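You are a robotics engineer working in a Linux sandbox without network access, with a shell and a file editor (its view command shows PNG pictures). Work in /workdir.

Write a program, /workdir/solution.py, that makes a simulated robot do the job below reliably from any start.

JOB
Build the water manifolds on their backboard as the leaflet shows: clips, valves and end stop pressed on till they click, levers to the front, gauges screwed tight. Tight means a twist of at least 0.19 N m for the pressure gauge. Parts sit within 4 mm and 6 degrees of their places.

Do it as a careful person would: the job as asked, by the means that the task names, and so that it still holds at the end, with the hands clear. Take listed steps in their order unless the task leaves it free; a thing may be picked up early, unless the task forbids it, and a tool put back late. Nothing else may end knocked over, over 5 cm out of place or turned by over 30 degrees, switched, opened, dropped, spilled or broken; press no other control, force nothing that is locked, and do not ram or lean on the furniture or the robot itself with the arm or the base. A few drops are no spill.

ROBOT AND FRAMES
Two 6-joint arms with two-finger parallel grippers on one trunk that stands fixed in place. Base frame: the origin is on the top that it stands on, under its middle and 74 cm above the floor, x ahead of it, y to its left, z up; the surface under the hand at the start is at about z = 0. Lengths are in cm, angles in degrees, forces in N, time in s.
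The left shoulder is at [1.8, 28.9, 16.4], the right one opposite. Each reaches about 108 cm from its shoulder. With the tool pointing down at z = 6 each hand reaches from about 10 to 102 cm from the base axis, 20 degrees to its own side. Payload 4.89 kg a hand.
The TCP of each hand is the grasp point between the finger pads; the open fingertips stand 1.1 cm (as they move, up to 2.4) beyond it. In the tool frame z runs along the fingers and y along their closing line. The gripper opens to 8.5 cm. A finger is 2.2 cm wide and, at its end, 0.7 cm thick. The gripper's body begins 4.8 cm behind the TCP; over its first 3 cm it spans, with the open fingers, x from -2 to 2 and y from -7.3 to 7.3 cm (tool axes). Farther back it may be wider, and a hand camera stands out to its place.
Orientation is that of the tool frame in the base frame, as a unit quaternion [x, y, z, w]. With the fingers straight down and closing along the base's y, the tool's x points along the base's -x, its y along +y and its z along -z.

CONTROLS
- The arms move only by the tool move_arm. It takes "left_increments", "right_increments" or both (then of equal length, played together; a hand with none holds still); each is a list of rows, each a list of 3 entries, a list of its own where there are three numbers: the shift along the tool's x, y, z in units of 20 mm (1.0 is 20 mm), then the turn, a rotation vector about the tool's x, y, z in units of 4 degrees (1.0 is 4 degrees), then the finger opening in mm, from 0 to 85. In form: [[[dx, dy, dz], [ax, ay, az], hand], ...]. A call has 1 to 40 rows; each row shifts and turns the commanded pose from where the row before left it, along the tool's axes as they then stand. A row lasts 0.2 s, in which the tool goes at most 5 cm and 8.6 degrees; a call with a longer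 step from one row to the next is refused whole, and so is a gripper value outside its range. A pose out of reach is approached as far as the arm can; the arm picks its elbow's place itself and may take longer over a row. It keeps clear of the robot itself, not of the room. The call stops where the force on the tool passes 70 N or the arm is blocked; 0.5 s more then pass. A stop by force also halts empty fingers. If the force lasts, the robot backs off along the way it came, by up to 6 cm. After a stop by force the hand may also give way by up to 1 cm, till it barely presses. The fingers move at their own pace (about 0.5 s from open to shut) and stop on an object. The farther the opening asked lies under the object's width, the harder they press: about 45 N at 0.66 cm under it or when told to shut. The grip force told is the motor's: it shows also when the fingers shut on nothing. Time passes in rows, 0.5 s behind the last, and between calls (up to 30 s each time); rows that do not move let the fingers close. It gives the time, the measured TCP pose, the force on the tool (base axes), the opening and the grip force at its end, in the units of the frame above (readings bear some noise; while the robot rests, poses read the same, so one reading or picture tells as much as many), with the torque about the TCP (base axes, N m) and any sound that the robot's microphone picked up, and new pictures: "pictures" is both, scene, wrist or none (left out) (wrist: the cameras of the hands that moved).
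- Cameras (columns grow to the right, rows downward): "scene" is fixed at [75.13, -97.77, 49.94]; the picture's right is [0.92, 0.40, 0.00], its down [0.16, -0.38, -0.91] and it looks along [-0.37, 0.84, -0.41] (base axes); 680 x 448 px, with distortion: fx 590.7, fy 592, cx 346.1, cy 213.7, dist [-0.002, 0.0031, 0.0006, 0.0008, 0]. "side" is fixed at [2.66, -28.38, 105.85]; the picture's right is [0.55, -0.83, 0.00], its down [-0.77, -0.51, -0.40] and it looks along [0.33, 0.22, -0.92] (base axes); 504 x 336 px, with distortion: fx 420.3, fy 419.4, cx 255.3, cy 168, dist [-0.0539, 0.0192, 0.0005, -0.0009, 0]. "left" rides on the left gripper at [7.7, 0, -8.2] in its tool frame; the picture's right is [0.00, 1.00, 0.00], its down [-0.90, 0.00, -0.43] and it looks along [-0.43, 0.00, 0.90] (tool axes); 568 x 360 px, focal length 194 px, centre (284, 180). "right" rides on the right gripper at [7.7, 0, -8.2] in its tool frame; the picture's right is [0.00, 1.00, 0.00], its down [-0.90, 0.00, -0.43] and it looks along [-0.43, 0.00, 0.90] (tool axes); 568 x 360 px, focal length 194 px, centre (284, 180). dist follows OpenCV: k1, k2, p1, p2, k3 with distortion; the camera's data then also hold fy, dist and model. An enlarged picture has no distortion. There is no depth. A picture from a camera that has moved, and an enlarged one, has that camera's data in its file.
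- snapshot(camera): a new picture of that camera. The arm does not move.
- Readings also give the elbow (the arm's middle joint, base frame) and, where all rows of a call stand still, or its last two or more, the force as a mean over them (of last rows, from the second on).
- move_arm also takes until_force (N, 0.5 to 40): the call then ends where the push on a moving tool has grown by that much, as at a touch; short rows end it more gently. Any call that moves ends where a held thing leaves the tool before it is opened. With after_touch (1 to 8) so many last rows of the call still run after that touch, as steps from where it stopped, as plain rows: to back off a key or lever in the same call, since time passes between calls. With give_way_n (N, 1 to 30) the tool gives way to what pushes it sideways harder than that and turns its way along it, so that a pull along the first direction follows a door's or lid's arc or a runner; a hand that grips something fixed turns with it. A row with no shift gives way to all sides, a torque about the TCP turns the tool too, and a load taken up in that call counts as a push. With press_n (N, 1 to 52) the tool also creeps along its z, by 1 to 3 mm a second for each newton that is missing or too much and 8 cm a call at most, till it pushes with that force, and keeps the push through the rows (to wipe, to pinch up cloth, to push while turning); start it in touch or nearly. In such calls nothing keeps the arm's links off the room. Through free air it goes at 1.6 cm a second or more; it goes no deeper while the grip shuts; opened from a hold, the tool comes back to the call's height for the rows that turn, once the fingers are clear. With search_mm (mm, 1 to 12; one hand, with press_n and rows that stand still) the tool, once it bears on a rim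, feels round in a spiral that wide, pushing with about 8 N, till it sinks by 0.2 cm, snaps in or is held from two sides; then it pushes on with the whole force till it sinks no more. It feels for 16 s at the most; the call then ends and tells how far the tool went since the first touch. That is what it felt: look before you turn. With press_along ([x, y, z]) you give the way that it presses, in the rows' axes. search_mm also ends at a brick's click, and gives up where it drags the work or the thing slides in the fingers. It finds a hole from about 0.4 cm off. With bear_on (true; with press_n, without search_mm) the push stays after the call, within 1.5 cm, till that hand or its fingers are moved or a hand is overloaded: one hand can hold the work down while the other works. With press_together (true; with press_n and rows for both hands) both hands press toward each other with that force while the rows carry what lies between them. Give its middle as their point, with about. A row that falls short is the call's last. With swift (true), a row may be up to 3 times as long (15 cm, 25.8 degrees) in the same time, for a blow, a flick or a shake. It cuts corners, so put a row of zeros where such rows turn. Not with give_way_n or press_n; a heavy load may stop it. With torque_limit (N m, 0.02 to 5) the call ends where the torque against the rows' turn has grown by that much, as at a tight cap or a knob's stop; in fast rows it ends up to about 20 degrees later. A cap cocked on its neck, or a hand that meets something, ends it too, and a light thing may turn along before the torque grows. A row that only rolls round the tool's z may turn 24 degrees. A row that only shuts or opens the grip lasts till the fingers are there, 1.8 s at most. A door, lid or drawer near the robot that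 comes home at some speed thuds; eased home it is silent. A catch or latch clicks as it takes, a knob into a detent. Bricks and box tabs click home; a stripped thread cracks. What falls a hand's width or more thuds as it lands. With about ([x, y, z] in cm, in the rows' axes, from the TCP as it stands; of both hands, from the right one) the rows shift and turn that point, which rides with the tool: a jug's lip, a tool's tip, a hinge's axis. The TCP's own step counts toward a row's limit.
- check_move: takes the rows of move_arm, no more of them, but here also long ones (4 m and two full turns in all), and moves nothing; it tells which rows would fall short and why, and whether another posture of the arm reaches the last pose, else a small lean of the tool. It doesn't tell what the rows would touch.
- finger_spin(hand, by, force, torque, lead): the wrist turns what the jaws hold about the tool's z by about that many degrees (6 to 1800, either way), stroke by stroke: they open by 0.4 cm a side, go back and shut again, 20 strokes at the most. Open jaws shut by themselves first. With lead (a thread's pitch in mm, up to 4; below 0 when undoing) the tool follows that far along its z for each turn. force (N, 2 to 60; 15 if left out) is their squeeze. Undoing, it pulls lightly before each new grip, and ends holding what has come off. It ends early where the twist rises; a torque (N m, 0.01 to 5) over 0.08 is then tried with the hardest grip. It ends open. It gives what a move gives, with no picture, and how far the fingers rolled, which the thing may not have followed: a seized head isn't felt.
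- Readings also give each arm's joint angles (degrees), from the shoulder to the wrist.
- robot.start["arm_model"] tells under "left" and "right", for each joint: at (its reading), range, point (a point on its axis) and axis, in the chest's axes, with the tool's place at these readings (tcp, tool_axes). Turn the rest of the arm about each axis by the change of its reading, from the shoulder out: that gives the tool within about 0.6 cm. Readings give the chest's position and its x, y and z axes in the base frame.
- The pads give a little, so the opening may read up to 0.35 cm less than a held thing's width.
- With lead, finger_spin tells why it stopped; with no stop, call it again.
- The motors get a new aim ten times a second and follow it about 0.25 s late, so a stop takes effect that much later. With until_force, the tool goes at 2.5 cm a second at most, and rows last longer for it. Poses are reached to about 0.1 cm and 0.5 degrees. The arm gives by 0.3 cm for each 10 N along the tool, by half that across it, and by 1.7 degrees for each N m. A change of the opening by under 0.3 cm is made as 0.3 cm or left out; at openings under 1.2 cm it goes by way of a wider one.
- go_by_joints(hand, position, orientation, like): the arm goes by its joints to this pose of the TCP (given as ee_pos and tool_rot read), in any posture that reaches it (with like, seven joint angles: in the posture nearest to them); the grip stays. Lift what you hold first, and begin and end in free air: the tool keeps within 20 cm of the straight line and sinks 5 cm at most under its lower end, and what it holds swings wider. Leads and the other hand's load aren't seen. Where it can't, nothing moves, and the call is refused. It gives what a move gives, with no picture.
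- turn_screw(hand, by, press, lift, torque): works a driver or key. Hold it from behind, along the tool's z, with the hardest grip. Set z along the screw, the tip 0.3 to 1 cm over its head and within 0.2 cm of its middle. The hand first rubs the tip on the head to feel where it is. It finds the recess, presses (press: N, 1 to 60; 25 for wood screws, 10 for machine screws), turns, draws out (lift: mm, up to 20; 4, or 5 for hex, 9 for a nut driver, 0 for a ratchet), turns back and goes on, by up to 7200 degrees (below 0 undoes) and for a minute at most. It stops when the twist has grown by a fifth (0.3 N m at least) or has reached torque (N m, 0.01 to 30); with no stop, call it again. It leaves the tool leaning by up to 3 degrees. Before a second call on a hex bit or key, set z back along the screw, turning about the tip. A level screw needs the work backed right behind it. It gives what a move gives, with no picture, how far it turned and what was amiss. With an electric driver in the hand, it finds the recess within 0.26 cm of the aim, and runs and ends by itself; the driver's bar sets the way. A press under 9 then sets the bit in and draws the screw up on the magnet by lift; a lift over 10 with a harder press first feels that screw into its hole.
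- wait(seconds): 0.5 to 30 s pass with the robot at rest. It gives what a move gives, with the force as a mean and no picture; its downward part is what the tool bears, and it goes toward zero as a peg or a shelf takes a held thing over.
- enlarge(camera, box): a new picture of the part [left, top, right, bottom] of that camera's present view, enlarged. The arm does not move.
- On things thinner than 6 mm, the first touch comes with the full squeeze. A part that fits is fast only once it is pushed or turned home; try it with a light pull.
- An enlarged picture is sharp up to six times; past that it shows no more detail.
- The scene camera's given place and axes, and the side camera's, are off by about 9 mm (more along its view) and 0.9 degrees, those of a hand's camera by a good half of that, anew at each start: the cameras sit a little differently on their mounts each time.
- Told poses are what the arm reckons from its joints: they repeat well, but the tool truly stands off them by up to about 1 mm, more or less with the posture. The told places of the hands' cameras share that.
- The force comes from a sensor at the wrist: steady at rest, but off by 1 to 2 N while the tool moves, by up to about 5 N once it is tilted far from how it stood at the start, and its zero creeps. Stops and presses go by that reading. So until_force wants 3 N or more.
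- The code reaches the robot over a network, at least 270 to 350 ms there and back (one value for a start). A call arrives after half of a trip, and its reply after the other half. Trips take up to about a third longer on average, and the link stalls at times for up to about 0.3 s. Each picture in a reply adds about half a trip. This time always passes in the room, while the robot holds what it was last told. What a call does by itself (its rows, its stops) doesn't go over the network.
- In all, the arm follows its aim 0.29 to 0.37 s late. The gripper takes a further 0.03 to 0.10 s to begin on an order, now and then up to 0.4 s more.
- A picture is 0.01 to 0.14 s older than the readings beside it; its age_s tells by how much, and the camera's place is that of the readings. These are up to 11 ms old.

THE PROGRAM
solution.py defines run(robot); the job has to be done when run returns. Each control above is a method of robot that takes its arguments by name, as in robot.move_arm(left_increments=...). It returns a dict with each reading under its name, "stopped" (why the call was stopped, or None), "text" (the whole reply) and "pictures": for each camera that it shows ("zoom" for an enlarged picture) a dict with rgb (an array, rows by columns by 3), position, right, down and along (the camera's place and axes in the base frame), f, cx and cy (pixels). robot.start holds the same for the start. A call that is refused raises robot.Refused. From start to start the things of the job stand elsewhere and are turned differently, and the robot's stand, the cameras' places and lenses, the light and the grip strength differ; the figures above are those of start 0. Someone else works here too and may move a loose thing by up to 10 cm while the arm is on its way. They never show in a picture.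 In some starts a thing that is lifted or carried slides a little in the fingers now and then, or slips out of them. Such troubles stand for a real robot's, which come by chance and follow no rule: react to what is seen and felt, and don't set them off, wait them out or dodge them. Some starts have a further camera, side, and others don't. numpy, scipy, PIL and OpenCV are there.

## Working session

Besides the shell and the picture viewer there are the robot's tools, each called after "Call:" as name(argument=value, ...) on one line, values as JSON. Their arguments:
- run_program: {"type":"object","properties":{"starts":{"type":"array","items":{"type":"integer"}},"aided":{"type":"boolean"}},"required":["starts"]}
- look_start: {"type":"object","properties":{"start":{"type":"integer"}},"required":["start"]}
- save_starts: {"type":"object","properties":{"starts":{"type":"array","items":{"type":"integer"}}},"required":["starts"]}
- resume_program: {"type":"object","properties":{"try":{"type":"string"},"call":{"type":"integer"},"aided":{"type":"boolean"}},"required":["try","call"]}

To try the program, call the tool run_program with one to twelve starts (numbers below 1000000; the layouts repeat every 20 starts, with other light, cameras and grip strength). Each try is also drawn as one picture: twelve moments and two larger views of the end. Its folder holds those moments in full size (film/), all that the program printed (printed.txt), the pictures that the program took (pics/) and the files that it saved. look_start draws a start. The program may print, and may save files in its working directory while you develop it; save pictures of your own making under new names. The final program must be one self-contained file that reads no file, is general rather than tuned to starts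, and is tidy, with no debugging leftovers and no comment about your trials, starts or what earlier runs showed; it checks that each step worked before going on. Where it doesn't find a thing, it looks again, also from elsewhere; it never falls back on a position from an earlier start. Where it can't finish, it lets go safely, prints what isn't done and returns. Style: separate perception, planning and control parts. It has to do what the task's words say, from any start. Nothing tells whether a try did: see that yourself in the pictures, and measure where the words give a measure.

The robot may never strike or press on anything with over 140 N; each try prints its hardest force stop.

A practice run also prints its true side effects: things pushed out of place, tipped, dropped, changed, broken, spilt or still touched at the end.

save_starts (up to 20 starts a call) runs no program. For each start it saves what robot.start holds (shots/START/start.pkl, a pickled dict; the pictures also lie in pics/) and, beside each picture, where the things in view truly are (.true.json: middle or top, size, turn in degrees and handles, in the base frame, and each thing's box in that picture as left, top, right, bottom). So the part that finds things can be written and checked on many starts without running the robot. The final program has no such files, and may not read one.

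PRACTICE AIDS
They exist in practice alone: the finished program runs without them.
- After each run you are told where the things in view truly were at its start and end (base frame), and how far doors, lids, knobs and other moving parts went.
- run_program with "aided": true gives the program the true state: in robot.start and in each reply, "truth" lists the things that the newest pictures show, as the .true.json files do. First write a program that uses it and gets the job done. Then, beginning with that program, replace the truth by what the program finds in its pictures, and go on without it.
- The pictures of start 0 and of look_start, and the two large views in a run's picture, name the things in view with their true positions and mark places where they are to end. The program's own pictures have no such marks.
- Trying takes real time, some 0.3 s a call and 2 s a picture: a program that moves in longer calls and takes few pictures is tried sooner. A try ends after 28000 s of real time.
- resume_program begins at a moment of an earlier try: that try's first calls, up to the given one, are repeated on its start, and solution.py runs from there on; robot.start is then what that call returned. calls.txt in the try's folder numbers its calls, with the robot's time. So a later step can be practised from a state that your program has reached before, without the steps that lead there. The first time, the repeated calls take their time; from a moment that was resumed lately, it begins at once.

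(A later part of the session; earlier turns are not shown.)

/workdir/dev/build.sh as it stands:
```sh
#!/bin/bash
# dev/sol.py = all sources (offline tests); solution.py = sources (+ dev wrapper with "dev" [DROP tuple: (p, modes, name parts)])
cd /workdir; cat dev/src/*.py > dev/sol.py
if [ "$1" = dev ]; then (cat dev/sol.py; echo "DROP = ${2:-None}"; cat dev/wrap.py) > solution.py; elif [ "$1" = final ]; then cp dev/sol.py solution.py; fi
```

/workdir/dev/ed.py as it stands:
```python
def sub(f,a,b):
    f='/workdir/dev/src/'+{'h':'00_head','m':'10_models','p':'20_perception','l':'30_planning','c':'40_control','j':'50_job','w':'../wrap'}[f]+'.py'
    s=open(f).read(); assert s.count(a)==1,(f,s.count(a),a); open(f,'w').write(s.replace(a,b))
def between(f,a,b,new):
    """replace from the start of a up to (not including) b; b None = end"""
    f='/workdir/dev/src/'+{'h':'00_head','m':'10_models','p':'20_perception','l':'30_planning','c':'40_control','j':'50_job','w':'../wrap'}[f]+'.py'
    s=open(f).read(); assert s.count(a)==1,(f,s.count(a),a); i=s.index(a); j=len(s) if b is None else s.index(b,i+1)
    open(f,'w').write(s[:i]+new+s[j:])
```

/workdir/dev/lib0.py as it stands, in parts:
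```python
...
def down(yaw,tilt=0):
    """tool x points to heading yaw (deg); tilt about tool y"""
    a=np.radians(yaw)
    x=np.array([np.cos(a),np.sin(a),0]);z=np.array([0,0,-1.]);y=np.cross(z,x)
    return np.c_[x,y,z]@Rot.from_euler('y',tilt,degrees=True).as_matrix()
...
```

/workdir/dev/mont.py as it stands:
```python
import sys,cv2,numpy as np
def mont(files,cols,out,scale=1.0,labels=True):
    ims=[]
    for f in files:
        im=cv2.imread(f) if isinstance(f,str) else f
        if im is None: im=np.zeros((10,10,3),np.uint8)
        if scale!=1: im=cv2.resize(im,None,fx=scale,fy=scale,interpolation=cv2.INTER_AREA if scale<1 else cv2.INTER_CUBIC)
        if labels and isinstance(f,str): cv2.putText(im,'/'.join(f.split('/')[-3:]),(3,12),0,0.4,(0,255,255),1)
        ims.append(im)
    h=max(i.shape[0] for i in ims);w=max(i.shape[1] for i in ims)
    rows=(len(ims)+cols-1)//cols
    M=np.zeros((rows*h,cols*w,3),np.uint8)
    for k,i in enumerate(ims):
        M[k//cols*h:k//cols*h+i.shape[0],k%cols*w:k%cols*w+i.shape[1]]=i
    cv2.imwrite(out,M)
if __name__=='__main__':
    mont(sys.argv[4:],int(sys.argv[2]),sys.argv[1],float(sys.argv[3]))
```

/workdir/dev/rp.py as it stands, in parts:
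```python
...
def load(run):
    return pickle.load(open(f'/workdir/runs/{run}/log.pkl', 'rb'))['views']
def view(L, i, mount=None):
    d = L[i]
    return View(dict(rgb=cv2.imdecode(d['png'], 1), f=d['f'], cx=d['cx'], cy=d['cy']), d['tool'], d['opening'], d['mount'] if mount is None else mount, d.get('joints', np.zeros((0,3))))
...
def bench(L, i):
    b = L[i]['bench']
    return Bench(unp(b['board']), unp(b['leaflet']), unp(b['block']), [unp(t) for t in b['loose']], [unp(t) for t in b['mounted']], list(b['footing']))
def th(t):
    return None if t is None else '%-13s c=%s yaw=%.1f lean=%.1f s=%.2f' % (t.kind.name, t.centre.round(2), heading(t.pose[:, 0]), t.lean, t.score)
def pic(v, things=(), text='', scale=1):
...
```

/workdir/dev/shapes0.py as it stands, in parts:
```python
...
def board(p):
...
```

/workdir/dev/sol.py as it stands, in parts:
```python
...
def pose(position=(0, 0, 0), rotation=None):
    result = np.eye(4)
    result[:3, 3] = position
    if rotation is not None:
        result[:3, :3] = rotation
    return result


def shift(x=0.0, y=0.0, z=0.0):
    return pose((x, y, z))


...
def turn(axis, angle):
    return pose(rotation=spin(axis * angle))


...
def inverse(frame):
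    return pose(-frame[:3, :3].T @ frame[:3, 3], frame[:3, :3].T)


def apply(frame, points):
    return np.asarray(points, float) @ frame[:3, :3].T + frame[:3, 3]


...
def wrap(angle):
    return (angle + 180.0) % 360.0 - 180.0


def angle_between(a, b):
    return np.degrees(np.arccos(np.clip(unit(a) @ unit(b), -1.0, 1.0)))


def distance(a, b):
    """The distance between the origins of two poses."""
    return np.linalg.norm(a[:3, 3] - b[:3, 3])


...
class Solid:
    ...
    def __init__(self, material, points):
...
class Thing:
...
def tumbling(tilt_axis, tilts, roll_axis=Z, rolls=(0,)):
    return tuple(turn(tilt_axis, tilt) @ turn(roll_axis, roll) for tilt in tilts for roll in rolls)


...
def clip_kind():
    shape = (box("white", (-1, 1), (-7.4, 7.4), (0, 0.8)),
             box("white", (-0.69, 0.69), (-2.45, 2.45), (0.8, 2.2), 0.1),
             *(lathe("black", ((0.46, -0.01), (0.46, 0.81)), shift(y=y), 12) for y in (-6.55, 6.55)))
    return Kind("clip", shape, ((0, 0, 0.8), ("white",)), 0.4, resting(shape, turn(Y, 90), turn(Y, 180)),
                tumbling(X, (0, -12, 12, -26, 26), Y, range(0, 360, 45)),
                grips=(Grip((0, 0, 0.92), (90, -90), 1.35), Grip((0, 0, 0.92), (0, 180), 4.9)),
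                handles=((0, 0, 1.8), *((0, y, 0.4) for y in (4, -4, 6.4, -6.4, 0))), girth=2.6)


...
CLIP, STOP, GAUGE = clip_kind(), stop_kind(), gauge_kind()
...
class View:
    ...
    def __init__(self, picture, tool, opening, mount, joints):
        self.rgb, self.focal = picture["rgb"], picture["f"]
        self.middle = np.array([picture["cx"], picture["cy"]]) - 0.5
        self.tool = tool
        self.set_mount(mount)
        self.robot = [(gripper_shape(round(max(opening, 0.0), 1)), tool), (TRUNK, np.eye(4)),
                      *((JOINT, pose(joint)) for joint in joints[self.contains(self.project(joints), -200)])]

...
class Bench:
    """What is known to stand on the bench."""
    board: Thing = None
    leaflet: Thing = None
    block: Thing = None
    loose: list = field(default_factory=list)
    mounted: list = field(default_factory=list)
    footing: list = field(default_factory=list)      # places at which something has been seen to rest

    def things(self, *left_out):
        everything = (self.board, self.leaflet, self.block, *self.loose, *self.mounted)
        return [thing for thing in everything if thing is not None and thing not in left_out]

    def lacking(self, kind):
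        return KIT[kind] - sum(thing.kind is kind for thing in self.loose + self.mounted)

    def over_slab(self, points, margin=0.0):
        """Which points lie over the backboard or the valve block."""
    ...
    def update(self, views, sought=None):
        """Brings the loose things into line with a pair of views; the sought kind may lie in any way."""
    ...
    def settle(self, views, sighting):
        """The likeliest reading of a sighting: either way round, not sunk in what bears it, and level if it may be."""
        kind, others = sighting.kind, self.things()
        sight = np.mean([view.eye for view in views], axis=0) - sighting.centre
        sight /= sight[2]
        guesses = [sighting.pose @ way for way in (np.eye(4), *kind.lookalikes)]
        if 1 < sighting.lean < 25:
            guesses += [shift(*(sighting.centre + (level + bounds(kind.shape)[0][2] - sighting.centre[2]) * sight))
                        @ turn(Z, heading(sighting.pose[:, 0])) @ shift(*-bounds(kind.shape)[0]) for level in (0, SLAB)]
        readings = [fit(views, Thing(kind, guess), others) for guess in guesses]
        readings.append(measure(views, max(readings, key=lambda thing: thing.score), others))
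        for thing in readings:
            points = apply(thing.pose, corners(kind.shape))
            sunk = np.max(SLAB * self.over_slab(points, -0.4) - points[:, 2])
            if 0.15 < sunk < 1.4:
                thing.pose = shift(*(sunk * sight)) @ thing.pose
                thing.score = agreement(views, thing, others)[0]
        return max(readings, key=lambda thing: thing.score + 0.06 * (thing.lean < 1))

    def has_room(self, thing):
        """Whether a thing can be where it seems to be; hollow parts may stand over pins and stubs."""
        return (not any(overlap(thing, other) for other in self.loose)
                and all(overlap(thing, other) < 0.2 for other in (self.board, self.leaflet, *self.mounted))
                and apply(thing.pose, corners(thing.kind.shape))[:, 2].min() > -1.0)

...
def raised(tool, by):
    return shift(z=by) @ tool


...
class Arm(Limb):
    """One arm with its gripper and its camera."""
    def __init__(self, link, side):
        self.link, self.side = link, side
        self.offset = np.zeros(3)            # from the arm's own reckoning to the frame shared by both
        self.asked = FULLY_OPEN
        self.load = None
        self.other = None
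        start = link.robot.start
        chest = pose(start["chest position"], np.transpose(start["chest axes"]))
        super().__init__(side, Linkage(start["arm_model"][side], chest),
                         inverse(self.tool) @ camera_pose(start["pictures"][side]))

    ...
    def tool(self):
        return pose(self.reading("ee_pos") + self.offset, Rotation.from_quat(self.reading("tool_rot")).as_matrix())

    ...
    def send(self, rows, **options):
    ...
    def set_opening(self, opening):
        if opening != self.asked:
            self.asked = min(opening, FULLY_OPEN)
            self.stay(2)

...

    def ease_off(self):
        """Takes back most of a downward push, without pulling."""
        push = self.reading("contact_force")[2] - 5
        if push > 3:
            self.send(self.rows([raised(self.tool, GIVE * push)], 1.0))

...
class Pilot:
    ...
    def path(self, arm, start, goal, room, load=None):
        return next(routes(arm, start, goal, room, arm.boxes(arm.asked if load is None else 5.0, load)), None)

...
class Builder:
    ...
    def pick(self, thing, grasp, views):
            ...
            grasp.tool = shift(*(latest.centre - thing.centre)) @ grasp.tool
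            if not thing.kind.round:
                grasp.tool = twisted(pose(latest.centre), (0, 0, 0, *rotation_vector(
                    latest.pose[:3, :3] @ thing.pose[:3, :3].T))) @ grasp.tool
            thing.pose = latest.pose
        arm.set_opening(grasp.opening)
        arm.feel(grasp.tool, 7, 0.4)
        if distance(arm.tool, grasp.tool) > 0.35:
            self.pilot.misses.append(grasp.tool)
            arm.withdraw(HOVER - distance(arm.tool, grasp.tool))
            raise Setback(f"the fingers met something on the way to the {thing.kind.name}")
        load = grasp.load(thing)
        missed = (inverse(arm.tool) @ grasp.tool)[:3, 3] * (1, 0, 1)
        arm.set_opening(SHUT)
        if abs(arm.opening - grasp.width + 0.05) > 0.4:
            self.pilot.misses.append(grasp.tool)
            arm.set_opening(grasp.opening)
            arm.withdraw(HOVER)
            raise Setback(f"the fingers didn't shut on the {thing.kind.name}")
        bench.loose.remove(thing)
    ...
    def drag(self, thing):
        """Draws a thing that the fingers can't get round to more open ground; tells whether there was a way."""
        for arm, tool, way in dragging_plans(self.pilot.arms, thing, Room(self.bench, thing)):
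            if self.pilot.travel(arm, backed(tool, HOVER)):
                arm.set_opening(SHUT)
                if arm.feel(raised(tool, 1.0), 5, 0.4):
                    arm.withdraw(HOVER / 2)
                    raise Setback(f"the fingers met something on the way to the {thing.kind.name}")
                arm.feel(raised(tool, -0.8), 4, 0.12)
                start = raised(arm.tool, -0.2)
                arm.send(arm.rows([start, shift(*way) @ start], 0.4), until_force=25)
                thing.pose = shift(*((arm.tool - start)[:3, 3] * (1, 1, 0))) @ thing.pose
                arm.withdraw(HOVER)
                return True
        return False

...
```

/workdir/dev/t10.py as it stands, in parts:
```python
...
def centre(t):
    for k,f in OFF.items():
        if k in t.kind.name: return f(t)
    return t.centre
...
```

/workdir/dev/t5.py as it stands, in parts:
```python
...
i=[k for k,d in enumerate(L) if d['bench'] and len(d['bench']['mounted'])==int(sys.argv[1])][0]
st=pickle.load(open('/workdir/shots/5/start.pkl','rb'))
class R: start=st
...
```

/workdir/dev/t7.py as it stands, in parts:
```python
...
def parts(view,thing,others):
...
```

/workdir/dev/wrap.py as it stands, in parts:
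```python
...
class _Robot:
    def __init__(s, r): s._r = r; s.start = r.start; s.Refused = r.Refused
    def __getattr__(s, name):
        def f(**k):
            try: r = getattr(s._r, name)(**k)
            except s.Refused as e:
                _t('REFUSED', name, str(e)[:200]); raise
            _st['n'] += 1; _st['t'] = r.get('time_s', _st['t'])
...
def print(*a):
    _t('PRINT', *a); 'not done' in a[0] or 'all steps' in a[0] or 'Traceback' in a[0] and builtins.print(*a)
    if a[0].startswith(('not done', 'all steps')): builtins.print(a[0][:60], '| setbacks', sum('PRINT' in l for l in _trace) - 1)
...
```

```bash
cd /workdir; cp -r dev/src bak/src_035; cat > /tmp/e.py <<'E'
import sys; sys.path.insert(0,'dev')
from ed import *
sub('m','''                tumbling(X, (0, -12, 12, -26, 26), Y, range(0, 360, 45)),
''','''                tumbling(X, (0, -12, 12, -26, 26), Y, range(0, 360, 45)), lookalikes=(shift(z=0.8) @ turn(Y, 180),),
''')
sub('p','''    footing: list = field(default_factory=list)      # places at which something has been seen to rest
''','''    footing: list = field(default_factory=list)      # places at which something has been seen to rest
    refuted: list = field(default_factory=list)      # readings of things that the fingers have found wrong
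''')
sub('p','''        return max(readings, key=lambda thing: thing.score + 0.06 * (thing.lean < 1))
''','''        return max(readings, key=lambda thing: thing.score + 0.06 * (thing.lean < 1) - 0.3 * self.is_unlikely(thing))

    def is_unlikely(self, thing):
        return not self.has_room(thing) or any(
            wrong.kind is thing.kind and distance(wrong.pose, thing.pose) < 0.6
            and angle_between(wrong.pose[:3, 2], thing.pose[:3, 2]) < 20 for wrong in self.refuted)
''')
sub('j','''            self.pilot.misses.append(grasp.tool)
            arm.set_opening(grasp.opening)
''','''            self.pilot.misses.append(grasp.tool)
            bench.refuted.append(Thing(thing.kind, thing.pose))
            arm.set_opening(grasp.opening)
''')
sub('j','''                start = raised(arm.tool, -0.2)
                arm.send(arm.rows([start, shift(*way) @ start], 0.4), until_force=25)
                thing.pose = shift(*((arm.tool - start)[:3, 3] * (1, 1, 0))) @ thing.pose
''','''                arm.wipe(way, 8)
                thing.pose = shift(*(way / 2)) @ thing.pose
''')
sub('c','''    def ease_off(self):''','''    def wipe(self, way, force):
        """Draws the fingertips along a level way while they press down."""
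        rows = self.rows([self.tool] * 3 + [shift(*way) @ self.tool], 0.4)
        self.send(rows, press_n=force, press_along=(-self.tool[2, :3]).tolist())

    def ease_off(self):''')
E
python /tmp/e.py; dev/build.sh dev; cd dev; cat > t12.py <<'E'
from rp import *
L=load('035_start63')
for i in (53,58):
    V=[view(L,i),view(L,i+1)]; b=bench(L,i)
    b.update(V,CLIP); print([th(t) for t in b.loose if t.kind is CLIP])
    b.refuted=[t for t in b.loose if t.kind is CLIP and t.centre[2]>4]
    b.update(V,CLIP); print([th(t) for t in b.loose if t.kind is CLIP])
    b.update(V,CLIP); print([th(t) for t in b.loose if t.kind is CLIP])
E
python t12.py; cat t10.py; grep -n "^\[27[0-9] \|^\[26[0-9] " ../runs/035_start63/trace.txt | head; sed -n 245,281p ../runs/035_start63/calls.txt | cut -c1-100
```

```text
['clip          c=[ 37.04 -30.43   1.1 ] yaw=-105.2 lean=0.0 s=0.91', 'clip          c=[39.53 16.46  5.76] yaw=90.6 lean=177.6 s=0.75']
['clip          c=[ 37.04 -30.43   1.1 ] yaw=-105.2 lean=0.0 s=0.91', 'clip          c=[39.52 16.49  7.15] yaw=-89.4 lean=0.6 s=0.75']
['clip          c=[ 37.04 -30.43   1.1 ] yaw=-105.2 lean=0.0 s=0.91', 'clip          c=[39.52 16.49  7.15] yaw=-89.4 lean=0.6 s=0.75']
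['clip          c=[ 37.04 -30.43   1.1 ] yaw=-105.2 lean=0.0 s=0.91', 'clip          c=[39.52 16.46  7.15] yaw=-89.5 lean=0.6 s=0.76', 'clip          c=[60.85 17.82  1.11] yaw=-83.8 lean=0.0 s=0.68']
['clip          c=[ 37.04 -30.43   1.1 ] yaw=-105.2 lean=0.0 s=0.91', 'clip          c=[39.54 16.47  5.76] yaw=90.5 lean=179.4 s=0.75', 'clip          c=[60.85 17.82  1.11] yaw=-83.8 lean=0.0 s=0.69']
['clip          c=[ 37.04 -30.43   1.1 ] yaw=-105.2 lean=0.0 s=0.91', 'clip          c=[60.85 17.82  1.11] yaw=-83.8 lean=0.0 s=0.70', 'clip          c=[39.54 16.47  5.76] yaw=90.5 lean=179.4 s=0.75']
"""regression: replay scans of logged runs and compare with truth"""
from rp import *
import time,re
OFF={'valve':lambda t:apply(t.pose,(0,-.45,4.2)),'manifold':lambda t:apply(t.pose,(-1.2,0,2.75))}
def centre(t):
    for k,f in OFF.items():
        if k in t.kind.name: return f(t)
    return t.centre
for run in sys.argv[2:]:
    L=load(run); tr=open(f'/workdir/runs/{run}/trace.txt').read()
    ids=[int(x)-1 for x in re.findall(r' scan \w+ v(\d+)',tr)][:int(sys.argv[1])]
    c=time.time(); bad=[]; sc={}; er={}
    for n,i in enumerate(ids):
        V=[view(L,i),view(L,i+1)]
        if n<4: b=bench(L,i) if n==0 else b
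        else: b=bench(L,i)
        old=list(b.loose); b.update(V,None if n<4 else min(b.loose,key=lambda t:np.linalg.norm(V[0].project(t.centre[None])[0]-V[0].middle)).kind if b.loose else None)
        T=L[i]['truth']+L[i+1]['truth']
        for t in b.loose:
            if t in old: continue
            w=t.kind.name.split()[-1]
            d=min([np.linalg.norm(np.array(x['centre'])-centre(t)) for x in T if w in x['name'] and 'block' not in x['name'] and 'leaflet' not in x['name']]+[99])
            sc.setdefault(w,[]).append(t.score); er.setdefault(w,[]).append(d)
            if d>.6: bad.append((i,th(t),round(d,1)))
        if n==3: print(run,'after survey lacking',{k.name:b.lacking(k) for k in KIT if b.lacking(k)})
    print('   %.0fs'%(time.time()-c),' '.join('%s %.2f/%.2f e%.2f'%(k,np.min(v),np.median(v),np.median(er[k])) for k,v in sc.items()))
    for x in bad[:5]: print('     BAD',*x)
72:[260 458s]  scan left v52 [39. 18.  3.] 43 loose 10
73:[269 484s]  scan left v54 [40. 17.  7.] 34 loose 10
74:[269 484s]  inspect clip c=[39.52 16.49  7.15] yaw=-89.4 lean=0.6 s=0.75 [('saddle', [39.6, 16.5, 5.7], 91.0, 180)]
75:[276 498s]    move_a l {'until_force': 7} p [39.52, 16.46, 9.5] F [0.3, 0.0, 0.2] Mz 0.0 w 2.72   
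76:[279 503s] PRINT left clip: the fingers didn't shut on the clip
245 435.4 s move_arm
246 437.0 s move_arm
247 438.8 s move_arm
248 440.0 s move_arm
249 441.8 s move_arm
250 442.8 s check_move
251 448.6 s move_arm
252 449.7 s move_arm
253 450.1 s check_move
254 453.1 s move_arm
255 454.4 s move_arm
256 454.8 s enlarge
257 455.4 s check_move
258 457.4 s move_arm
259 458.5 s move_arm
260 458.9 s enlarge
261 476.7 s check_move
262 477.3 s check_move
263 478.6 s move_arm
264 479.8 s move_arm
265 480.2 s enlarge
266 480.8 s check_move
267 482.6 s move_arm
268 483.9 s move_arm
269 484.3 s enlarge
270 487.0 s check_move
271 487.4 s check_move
272 488.9 s move_arm
273 490.1 s move_arm
274 490.5 s enlarge
275 492.5 s move_arm
276 498.1 s move_arm
277 499.7 s move_arm
278 501.3 s move_arm
279 503.3 s move_arm
280 504.5 s move_arm
281 505.3 s check_move
```

```bash
cd /workdir/dev; cat > t12.py <<'E'
from rp import *
from t7 import parts
L=load('035_start63'); ims=[]
i=58
V=[view(L,i),view(L,i+1)]; b=bench(L,i)
for t in b.loose:
    if t.kind is CLIP: print(th(t), apply(inverse(b.board.pose),t.centre), apply(inverse(b.leaflet.pose),t.centre))
print(th(b.leaflet)); print([(t['name'],t['centre'],t['yaw'],t.get('size')) for t in L[i]['truth'] if 'leaf' in t['name'] or 'saddle' in t['name']])
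first=[k for k in range(len(L)) if L[k]['bench'] and any(t[0]=='clip' and t[1][0,3]>58 for t in L[k]['bench']['loose'])]
print(first[:3],first[-3:])
k=first[0]
b=bench(L,k); c=[t for t in b.loose if t.kind is CLIP and t.centre[0]>58]
for j in (k-2,k-1):
    v=view(L,j); ims.append(pic(v,c+[b.leaflet],str(j),2)); print(parts(v,c[0],b.things(c[0])))
mont(ims,1,'m.png')
E
python t12.py
```

```text
clip          c=[ 37.04 -30.43   1.1 ] yaw=-105.2 lean=0.0 s=0.91 [35.45 -2.48  1.1 ] [ 28.97 -19.69   1.1 ]
clip          c=[39.52 16.47  7.15] yaw=-89.4 lean=0.6 s=0.75 [-11.45   0.05   7.15] [-17.84 -23.53   7.15]
leaflet       c=[60.44 -4.37 13.25] yaw=-97.7 lean=0.0 s=0.67
[('saddle clip', [39.6, 16.5, 5.7], 91.0, [2.0, 14.8, 2.2]), ('saddle clip', [37.0, -30.4, 1.1], -105.0, [2.0, 14.8, 2.2]), ('manifold leaflet', [60.1, -4.1, 13.3], -98.0, [42.0, 19.3, 26.5])]
[60, 61, 62] [128, 129, 130]
share 0.36 distinct 1.00 white n35 sharp 0.60 in 1.00 out 0.31; black n2 sharp 0.00 in 0.00 out 0.00;
share 0.53 distinct 1.00 white n38 sharp 0.87 in 0.94 out 0.02; black n2 sharp 0.00 in 0.00 out 0.00;
```

View /workdir/dev/m.png

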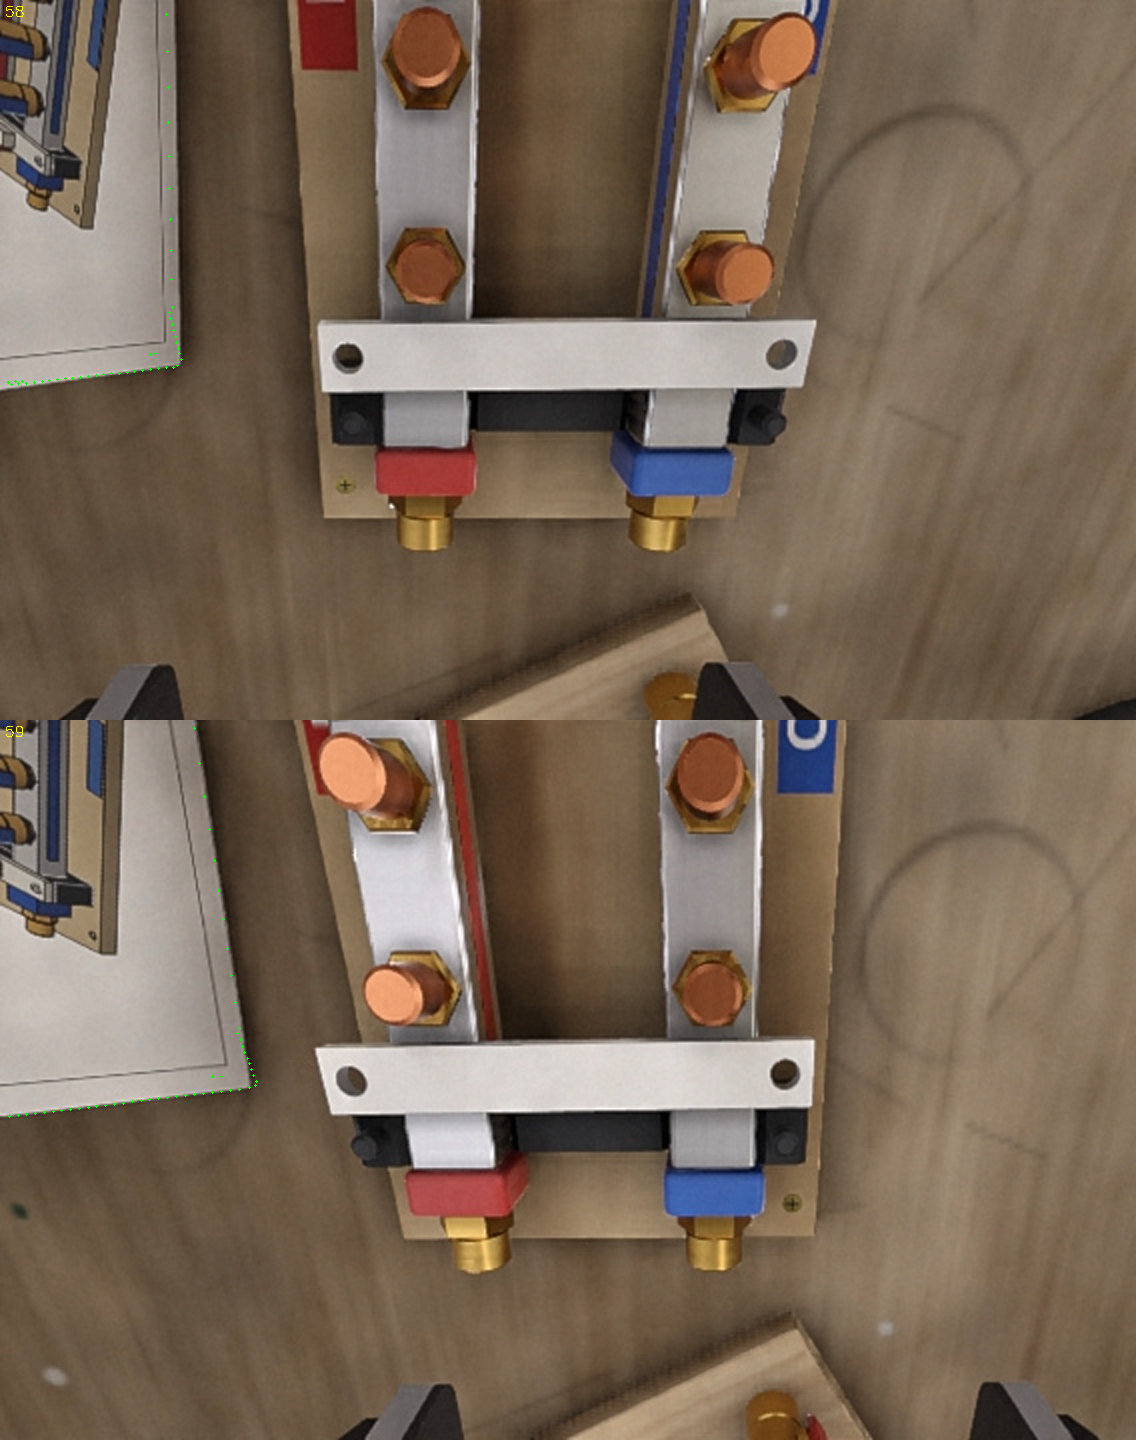

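Call:
resume_program(try="035_start63", call=249, aided=true)

```text
start 63: the program ran to its end; ended at 442 s after 0 calls; force stops 0; side effects: none; picture: runs/036_start63/film.png
truly, at the start (base frame, cm): hot manifold middle [27.5, -0.9, 2.8], turned -83.0 degrees; cold manifold middle [16.1, 13.3, 2.8], turned -96.0 degrees; saddle clip middle [33.4, -22.7, 1.1], turned -88.0 degrees; saddle clip middle [37.0, -30.4, 1.1], turned -105.0 degrees; ball valve middle [29.2, 37.7, 6.0], turned -60.0 degrees; ball valve middle [35.0, 37.7, 2.9], turned 103.0 degrees; ball valve middle [39.6, 43.6, 6.0], turned -60.0 degrees; ball valve middle [32.1, 32.5, 6.0], turned -60.0 degrees; ball valve middle [42.6, 38.4, 6.0], turned -60.0 degrees; end stop middle [34.8, 40.9, 3.3], turned -60.0 degrees; pressure gauge middle [24.1, -31.3, 2.1], turned -75.0 degrees; pressure gauge middle [31.0, -38.7, 2.1], turned -58.0 degrees; valve block middle [36.3, 38.3, 1.4], turned -60.0 degrees; manifold leaflet middle [60.1, -4.1, 13.3], turned -98.0 degrees
truly, at the end (base frame, cm): hot manifold middle [43.8, 6.2, 5.7], turned -90.0 degrees; cold manifold middle [35.2, 6.2, 5.7], turned -90.0 degrees; saddle clip middle [39.6, 16.5, 5.7], turned 91.0 degrees; saddle clip middle [37.0, -30.4, 1.1], turned -105.0 degrees; ball valve middle [29.2, 37.7, 6.0], turned -60.0 degrees; ball valve middle [35.0, 37.7, 2.9], turned 103.0 degrees; ball valve middle [39.6, 43.6, 6.0], turned -60.0 degrees; ball valve middle [32.1, 32.5, 6.0], turned -60.0 degrees; ball valve middle [42.6, 38.4, 6.0], turned -60.0 degrees; end stop middle [34.8, 40.9, 3.3], turned -60.0 degrees; pressure gauge middle [24.1, -31.3, 2.1], turned -75.0 degrees; pressure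 gauge middle [31.0, -38.7, 2.1], turned -58.0 degrees; valve block middle [36.3, 38.3, 1.4], turned -60.0 degrees; manifold leaflet middle [60.1, -4.1, 13.3], turned -98.0 degrees
Traceback (most recent call last):
  File "solution.py", line 2306, in run
    try: _run(_Robot(robot))
         ~~~~^^^^^^^^^^^^^^^
  File "solution.py", line 2228, in run
    builder = Builder(robot)
  File "solution.py", line 2277, in f
    r = g(*a, **k)
  File "solution.py", line 1768, in __init__
    self.pilot = Pilot(self.link, self.bench)
                 ~~~~~^^^^^^^^^^^^^^^^^^^^^^^
  File "solution.py", line 1615, in __init__
    left, right = self.arms = [Arm(link, side) for side in ("left", "right")]
                               ~~~^^^^^^^^^^^^
  File "solution.py", line 1457, in __init__
    inverse(self.tool) @ camera_pose(start["pictures"][side]))
                                     ~~~~~~~~~~~~~~~~~^^^^^^
KeyError: 'left'

cpu 0s views 0
```

```bash
cd /workdir; ls shots | head -3; python - <<'E'
import pickle
s=pickle.load(open('shots/'+__import__('os').listdir('shots')[0]+'/start.pkl','rb'))
open('dev/armmodel.txt','w').write(repr(s['arm_model']))
print(len(repr(s['arm_model'])))
import sys; sys.path.insert(0,'dev')
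from ed import *
sub('w','''    def __init__(s, r): s._r = r; s.start = r.start; s.Refused = r.Refused
''','''    def __init__(s, r):
        s._r = r; s.start = dict(r.start); s.Refused = r.Refused
        if 'left' not in s.start.get('pictures', {}):
            s.start['pictures'] = {h: r.snapshot(camera=h)['pictures'][h] for h in ('left', 'right')}
            s.start.update({k: v for k, v in r.wait(seconds=0.5).items() if k != 'pictures'})
            s.start.setdefault('arm_model', '''+repr(s['arm_model'])+''')
''')
E
dev/build.sh dev
```

```text
0
1
10
1387
```

Call:
resume_program(try="035_start63", call=249, aided=true)

```text
start 63: the program ran to its end; ended at 3042 s after 1122 calls; force stops 0; side effects: none; picture: runs/037_start63/film.png
truly, at the start (base frame, cm): hot manifold middle [27.5, -0.9, 2.8], turned -83.0 degrees; cold manifold middle [16.1, 13.3, 2.8], turned -96.0 degrees; saddle clip middle [33.4, -22.7, 1.1], turned -88.0 degrees; saddle clip middle [37.0, -30.4, 1.1], turned -105.0 degrees; ball valve middle [29.2, 37.7, 6.0], turned -60.0 degrees; ball valve middle [35.0, 37.7, 2.9], turned 103.0 degrees; ball valve middle [39.6, 43.6, 6.0], turned -60.0 degrees; ball valve middle [32.1, 32.5, 6.0], turned -60.0 degrees; ball valve middle [42.6, 38.4, 6.0], turned -60.0 degrees; end stop middle [34.8, 40.9, 3.3], turned -60.0 degrees; pressure gauge middle [24.1, -31.3, 2.1], turned -75.0 degrees; pressure gauge middle [31.0, -38.7, 2.1], turned -58.0 degrees; valve block middle [36.3, 38.3, 1.4], turned -60.0 degrees; manifold leaflet middle [60.1, -4.1, 13.3], turned -98.0 degrees
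truly, at the end (base frame, cm): hot manifold middle [43.8, 6.0, 5.7], turned -90.0 degrees; cold manifold middle [35.3, 6.3, 5.7], turned -90.0 degrees; saddle clip middle [39.5, -8.5, 7.1], turned 90.0 degrees; saddle clip middle [39.5, 18.5, 7.1], turned 90.0 degrees; ball valve middle [34.8, 14.1, 10.7], turned -91.0 degrees; ball valve middle [34.8, 4.1, 10.7], turned -90.0 degrees; ball valve middle [34.8, 9.1, 10.7], turned -90.0 degrees; ball valve middle [43.3, 13.8, 10.7], turned -90.0 degrees; ball valve middle [43.3, 8.8, 10.7], turned -89.0 degrees; end stop middle [43.7, 3.8, 8.0], turned -168.0 degrees; pressure gauge middle [43.7, -3.5, 8.6], turned -53.0 degrees; pressure gauge middle [35.2, -3.2, 8.6], turned 39.0 degrees; manifold leaflet middle [61.4, -4.5, 13.3], turned -101.0 degrees
all steps done and checked | setbacks 14
cpu 520s views 203
```

```bash
cd /workdir
grep -n "PRINT\|DRAG\|put_down\|picked\|inspect\|known" runs/037_start63/trace.txt | cut -c1-230 | head -70
```

```text
13:[102 636s]    known valve block c=[36.23 38.29  1.4 ] yaw=-60.2 lean=0.0 s=0.95
14:[102 636s]    known blue valve c=[29.13 37.67  6.01] yaw=-59.3 lean=0.0 s=0.75
15:[102 636s]    known red valve c=[42.53 38.47  6.01] yaw=-59.6 lean=0.0 s=0.75
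16:[102 636s]    known blue valve c=[39.54 43.66  6.01] yaw=-59.8 lean=0.0 s=0.75
17:[102 636s]    known red valve c=[32.13 32.44  6.  ] yaw=-59.6 lean=0.0 s=0.74
18:[102 636s]    known blue valve c=[34.88 37.65  3.14] yaw=99.0 lean=91.0 s=0.73
19:[102 636s]    known end stop c=[34.76 40.92  3.31] yaw=-6.2 lean=0.0 s=0.81
20:[102 636s]    known clip c=[42.09 16.95  2.91] yaw=89.6 lean=0.0 s=0.55
21:[102 636s]    known gauge c=[ 24.14 -31.26   2.12] yaw=-8.3 lean=0.0 s=0.92
22:[102 636s]    known gauge c=[ 31.07 -38.76   2.12] yaw=-12.5 lean=0.0 s=0.91
23:[102 636s]    known clip c=[45.61  2.95  3.61] yaw=177.7 lean=12.7 s=0.68
24:[102 636s]    known clip c=[ 37.04 -30.44   1.11] yaw=-105.1 lean=0.0 s=0.94
29:[126 709s] PRINT hot manifold: the clip isn't where it was
33:[138 757s]  inspect clip c=[43.87  5.65  5.98] yaw=-1.0 lean=46.1 s=0.48 [('hot ma', [43.8, 6.2, 5.7], -90.0, 0)]
35:[146 802s] PRINT hot manifold: the fingers met something on the way to the clip
39:[158 821s] PRINT hot manifold: the clip isn't where it was
43:[175 871s] PRINT hot manifold: the clip isn't where it was
47:[188 922s] PRINT hot manifold: the clip isn't where it was
50:[197 965s]  inspect hot manifold c=[35.24  6.16  5.77] yaw=-89.8 lean=0.2 s=0.51 [('cold m', [35.2, 6.2, 5.7], -90.0, 0)]
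53:[206 1007s]  picked v44 right w 2.81/2.80 open 4.2 cost 0.1 hdg -90 tilt 0 [('cold m', [35.3, 6.2, 5.7], -90.0, 0)]
54:[211 1015s] PRINT hot manifold: the right arm stopped short: out of reach
55:[217 1026s]  put_down hot manifold c=[ 23.53 -19.01   2.75] yaw=-179.9 lean=0.0 s=1.00 tilt 0
59:[232 1049s] PRINT hot manifold: the hot manifold isn't where it was
68:[276 1126s]  inspect cold manifold c=[ 23.64 -18.94   2.75] yaw=-179.9 lean=0.0 s=0.80 [('cold m', [23.7, -19.0, 2.8], -180.0, 0)]
71:[285 1142s]  picked v58 right w 2.81/2.80 open 4.2 cost 0.4 hdg -180 tilt 0 [('cold m', [23.7, -19.0, 2.8], -180.0, 0)]
78:[311 1185s]  inspect clip c=[ 36.97 -30.43   1.11] yaw=-105.1 lean=0.0 s=0.84 [('saddle', [37.0, -30.4, 1.1], -105.0, 0)]
81:[320 1202s]  picked v65 right w 1.28/1.35 open 2.8 cost 0.3 hdg 165 tilt 0 [('saddle', [37.0, -30.4, 1.1], -105.0, 0)]
95:[363 1299s] PRINT left clip: it sits 0.0 cm aside, 0.7 cm high and 8 degrees off
98:[373 1311s]  inspect clip c=[39.39 18.7   7.82] yaw=-89.4 lean=7.7 s=0.92 [('saddle', [39.4, 18.7, 7.8], -90.0, 9)]
101:[382 1351s]  picked v74 left w 1.32/1.35 open 2.8 cost 0.2 hdg -179 tilt 8 [('saddle', [39.4, 18.7, 7.8], -89.0, 8)]
110:[404 1399s] PRINT left clip: it sits 0.0 cm aside, 0.8 cm high and 8 degrees off
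113:[413 1407s]  inspect clip c=[39.38 18.62  7.85] yaw=-90.2 lean=7.8 s=0.91 [('saddle', [39.4, 18.6, 7.8], -90.0, 9)]
116:[422 1447s]  picked v81 left w 1.32/1.35 open 2.8 cost 0.2 hdg -180 tilt 8 [('saddle', [39.4, 18.6, 7.8], -90.0, 9)]
135:[482 1575s] PRINT left clip: it sits 0.1 cm aside, 0.5 cm high and 4 degrees off
139:[500 1597s]  inspect clip c=[39.51 18.54  6.25] yaw=90.2 lean=176.0 s=0.95 [('saddle', [39.4, 18.6, 7.6], -90.0, 4)]
142:[510 1628s]  picked v94 left w 2.00/2.00 open 3.4 cost 1.5 hdg -0 tilt 30 [('saddle', [39.4, 18.6, 7.6], -90.0, 4)]
145:[515 1640s]  put_down clip c=[47.43 29.04  7.36] yaw=-28.2 lean=71.0 s=1.00 tilt 75
149:[529 1663s] PRINT left clip: the clip isn't where it was
152:[537 1686s] PRINT left clip: the clip isn't where it was
155:[546 1726s]  inspect clip c=[48.68 13.92  3.26] yaw=42.4 lean=149.3 s=0.71 [('saddle', [48.4, 13.6, 3.5], 60.0, 146)]
158:[555 1761s]  picked v103 left w 2.08/2.00 open 2.5 cost 2.1 hdg 132 tilt 14 [('saddle', [48.4, 13.6, 3.5], 60.0, 146)]
161:[561 1774s]  put_down clip c=[ 35.55 -26.98   3.06] yaw=-168.1 lean=133.3 s=1.00 tilt 39
165:[575 1799s]  inspect clip c=[48.59 35.53  1.  ] yaw=-7.9 lean=89.4 s=0.90 [('saddle', [48.6, 35.5, 1.0], 151.0, 90)]
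168:[584 1827s]  picked v108 left w 5.00/4.89 open 6.3 cost 2.1 hdg 151 tilt 30 [('saddle', [48.6, 35.6, 1.0], 151.0, 91)]
171:[589 1836s]  put_down clip c=[51.43 29.05  1.48] yaw=90.3 lean=29.4 s=1.00 tilt 30
175:[603 1858s]  inspect clip c=[51.47 28.78  1.11] yaw=-89.9 lean=0.0 s=0.94 [('saddle', [51.5, 28.8, 1.1], 90.0, 0)]
178:[612 1878s]  picked v113 left w 1.28/1.35 open 2.8 cost 0.1 hdg -180 tilt 0 [('saddle', [51.5, 28.8, 1.1], 90.0, 0)]
187:[647 1930s]  inspect clip c=[ 36.15 -27.23   2.45] yaw=-152.0 lean=4.5 s=0.88 [('saddle', [36.2, -27.2, 1.1], -152.0, 180)]
190:[660 1966s] PRINT right clip: the fingers didn't shut on the clip
193:[671 1982s]  inspect clip c=[ 36.25 -27.21   1.07] yaw=28.1 lean=175.5 s=0.84 [('saddle', [36.2, -27.2, 1.1], -152.0, 180)]
196:[680 2007s]  picked v125 right w 2.04/2.00 open 3.4 cost 1.1 hdg 123 tilt 45 [('saddle', [36.2, -27.2, 1.1], -151.0, 179)]
199:[686 2022s]  put_down clip c=[ 31.54 -22.99   7.48] yaw=-135.5 lean=74.5 s=1.00 tilt 55
203:[698 2041s] PRINT right clip: the clip isn't where it was
208:[718 2084s]  inspect clip c=[ 37.65 -26.56   1.1 ] yaw=-117.0 lean=0.0 s=0.93 [('saddle', [37.7, -26.5, 1.1], 63.0, 0)]
211:[727 2101s]  picked v134 right w 1.28/1.35 open 2.8 cost 0.3 hdg 153 tilt 0 [('saddle', [37.6, -26.6, 1.1], 63.0, 0)]
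221:[765 2161s]  inspect red valve c=[32.18 32.48  6.  ] yaw=-60.4 lean=0.0 s=0.84 [('ball v', [32.1, 32.5, 6.0], -60.0, 0)]
224:[774 2180s]  picked v143 left w 1.52/1.55 open 3.0 cost 0.3 hdg -150 tilt 0 [('ball v', [32.1, 32.5, 6.0], -60.0, 0)]
232:[801 2222s]  inspect red valve c=[42.57 38.47  6.01] yaw=-60.1 lean=0.0 s=0.83 [('ball v', [42.6, 38.4, 6.0], -60.0, 0)]
235:[810 2241s]  picked v150 left w 1.52/1.55 open 3.0 cost 0.2 hdg -150 tilt 0 [('ball v', [42.6, 38.4, 6.0], -60.0, 0)]
244:[840 2291s]  inspect end stop c=[34.76 40.9   3.3 ] yaw=-7.0 lean=0.0 s=0.79 [('end st', [34.8, 40.9, 3.3], -60.0, 0)]
247:[849 2312s]  picked v157 left w 2.48/2.50 open 3.9 cost 2.1 hdg -112 tilt 0 [('end st', [34.7, 40.9, 3.3], -60.0, 0)]
256:[879 2366s]  inspect blue valve c=[29.2  37.73  6.01] yaw=-60.8 lean=0.0 s=0.82 [('ball v', [29.2, 37.7, 6.0], -60.0, 0)]
259:[888 2392s]  picked v164 left w 1.52/1.55 open 3.0 cost 0.4 hdg -150 tilt 0 [('ball v', [29.1, 37.7, 6.0], -60.0, 0)]
268:[918 2442s]  inspect blue valve c=[39.6  43.69  6.  ] yaw=-60.4 lean=0.0 s=0.82 [('ball v', [39.6, 43.6, 6.0], -60.0, 0)]
271:[927 2467s]  picked v171 left w 1.52/1.55 open 3.0 cost 0.2 hdg -150 tilt 0 [('ball v', [39.6, 43.6, 6.0], -60.0, 0)]
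280:[956 2517s]  inspect blue valve c=[34.97 37.7   2.89] yaw=102.8 lean=90.0 s=0.75 [('ball v', [35.0, 37.7, 2.9], 103.0, 90)]
283:[966 2547s]  picked v178 left w 3.48/3.38 open 4.8 cost 3.2 hdg -167 tilt 60 [('ball v', [35.0, 37.7, 2.9], 103.0, 90)]
286:[972 2563s]  put_down blue valve c=[ 35.55 -26.98   4.21] yaw=44.0 lean=0.0 s=1.00 tilt 30
291:[988 2592s]  inspect blue valve c=[ 35.54 -26.98   4.11] yaw=45.1 lean=0.3 s=0.80 [('ball v', [35.5, -27.0, 4.2], 45.0, 0)]
294:[997 2613s]  picked v183 right w 1.52/1.55 open 3.0 cost 0.5 hdg -45 tilt 0 [('ball v', [35.5, -27.0, 4.2], 45.0, 0)]
```

```bash
cd /workdir/dev; cat > t13.py <<'E'
from rp import *
for run in sys.argv[1:]:
    L=load(run); last={}
    for i,d in enumerate(L):
        for t in d['truth']:
            if 'leaflet' in t['name'] or 'block' in t['name']:
                k=(t['centre'],t['yaw'])
                if last.get(t['name'])!=k: print(run,i,d['call'],t['name'],k)
                last[t['name']]=k
E
python t13.py 037_start63; cd ..; sed -n 25,70p runs/037_start63/trace.txt | cut -c1-220
```

```text
037_start63 0 5 valve block ([36.3, 38.3, 1.4], -60.0)
037_start63 2 13 manifold leaflet ([60.1, -4.1, 13.3], -98.0)
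037_start63 66 325 manifold leaflet ([60.6, -4.3, 13.3], -99.0)
037_start63 67 339 manifold leaflet ([61.1, -4.4, 13.3], -100.0)
037_start63 76 400 manifold leaflet ([61.2, -4.5, 13.3], -101.0)
037_start63 83 442 manifold leaflet ([61.4, -4.5, 13.3], -101.0)
[102 636s] == attempt hot manifold
[110 653s]  scan left v25 [39. 39.  2.] 63 loose 10
[118 678s]  scan left v27 [20.  5.  2.] 63 loose 11
[126 709s]  scan left v29 [46.  3.  4.] 34 loose 11
[126 709s] PRINT hot manifold: the clip isn't where it was
[127 740s] == attempt hot manifold
[130 747s]    park left [42. 42. 42.] ok
[138 757s]  scan right v31 [44.  6.  6.] 34 loose 11
[138 757s]  inspect clip c=[43.87  5.65  5.98] yaw=-1.0 lean=46.1 s=0.48 [('hot ma', [43.8, 6.2, 5.7], -90.0, 0)]
[145 800s]    move_a r {'until_force': 7} p [46.13, 5.69, 9.48] F [-0.3, 0.4, 3.0] Mz -0.02 w 6.36 stopped in row 21 (rig  
[146 802s] PRINT hot manifold: the fingers met something on the way to the clip
[147 804s] == attempt hot manifold
[150 811s]    park right [ 42. -42.  42.] ok
[158 821s]  scan left v34 [44.  6.  6.] 34 loose 11
[158 821s] PRINT hot manifold: the clip isn't where it was
[167 862s] REVIEW v36 ['hot manifold', 'cold manifold', 'left clip', 'right clip', 'red valve on outlet 1', 'red valve on outlet 2', 'end stop on outlet 3', 'blue valve on outlet 1', 'blue valve on outlet 2', 'blue valve
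[167 862s] == attempt hot manifold
[175 871s]  scan left v38 [44.  0.  5.] 34 loose 11
[175 871s] PRINT hot manifold: the clip isn't where it was
[176 903s] == attempt hot manifold
[179 910s]    park left [42. 42. 42.] ok
[188 922s]  scan right v40 [43. -1. 11.] 34 loose 11
[188 922s] PRINT hot manifold: the clip isn't where it was
[188 922s] == attempt hot manifold
[197 965s]  scan right v42 [35.  6.  6.] 47 loose 11
[197 965s]  inspect hot manifold c=[35.24  6.16  5.77] yaw=-89.8 lean=0.2 s=0.51 [('cold m', [35.2, 6.2, 5.7], -90.0, 0)]
[204 1005s]    move_a r {'until_force': 7} p [35.34, 6.53, 6.4] F [-0.4, -0.5, 1.0] Mz -0.01 w 4.24   
[206 1007s]   held v44 d [-0.07  0.03  0.17] rot [ 0.1 -0.8  0.1] s 0.81  nominal [35.24  6.17  5.78] -89.8 [('cold m', [35.3, 6.2, 5.7], -90.0, 0)]
[206 1007s]  picked v44 right w 2.81/2.80 open 4.2 cost 0.1 hdg -90 tilt 0 [('cold m', [35.3, 6.2, 5.7], -90.0, 0)]
[211 1015s] PRINT hot manifold: the right arm stopped short: out of reach
[217 1026s]  put_down hot manifold c=[ 23.53 -19.01   2.75] yaw=-179.9 lean=0.0 s=1.00 tilt 0
[219 1031s]    move_a r {'until_force': 4} p [23.95, -18.99, 2.98] F [-0.8, -0.3, -3.9] Mz -0.01 w 2.76   
[222 1037s] == attempt hot manifold
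[232 1049s]  scan right v46 [ 24. -19.   2.] 47 loose 11
[232 1049s] PRINT hot manifold: the hot manifold isn't where it was
[240 1066s] REVIEW v48 ['hot manifold', 'cold manifold', 'left clip', 'right clip', 'red valve on outlet 1', 'red valve on outlet 2', 'end stop on outlet 3', 'blue valve on outlet 1', 'blue valve on outlet 2', 'blue valv
[240 1066s] == attempt hot manifold
[248 1080s]  scan right v50 [ 24. -19.   2.] 63 loose 12
[256 1097s]  seat v52 [0.1  0.06 0.   0.06] 0.66 [('hot ma', [43.7, 6.1, 5.7], -90.0, 0)] ideal [43.73  6.19  5.65]
[264 1105s] REVIEW v54 ['cold manifold', 'left clip', 'right clip', 'red valve on outlet 1', 'red valve on outlet 2', 'end stop on outlet 3', 'blue valve on outlet 1', 'blue valve on outlet 2', 'blue valve on outlet 3', 
[264 1105s] == attempt cold manifold
[267 1113s]    park left [42. 42. 42.] ok
[276 1126s]  scan right v56 [ 24. -19.   3.] 47 loose 11
[276 1126s]  inspect cold manifold c=[ 23.64 -18.94   2.75] yaw=-179.9 lean=0.0 s=0.80 [('cold m', [23.7, -19.0, 2.8], -180.0, 0)]
[283 1140s]    move_a r {'until_force': 7} p [24.03, -18.98, 3.41] F [-1.1, -0.2, 0.4] Mz -0.01 w 4.24   
[285 1142s]   held v58 d [-0.06  0.03  0.01] rot [ 0.  -0.7 -0.1] s 0.91  nominal [ 23.62 -18.99   2.75] -179.9 [('cold m', [23.7, -19.0, 2.8], -180.0, 0)]
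```

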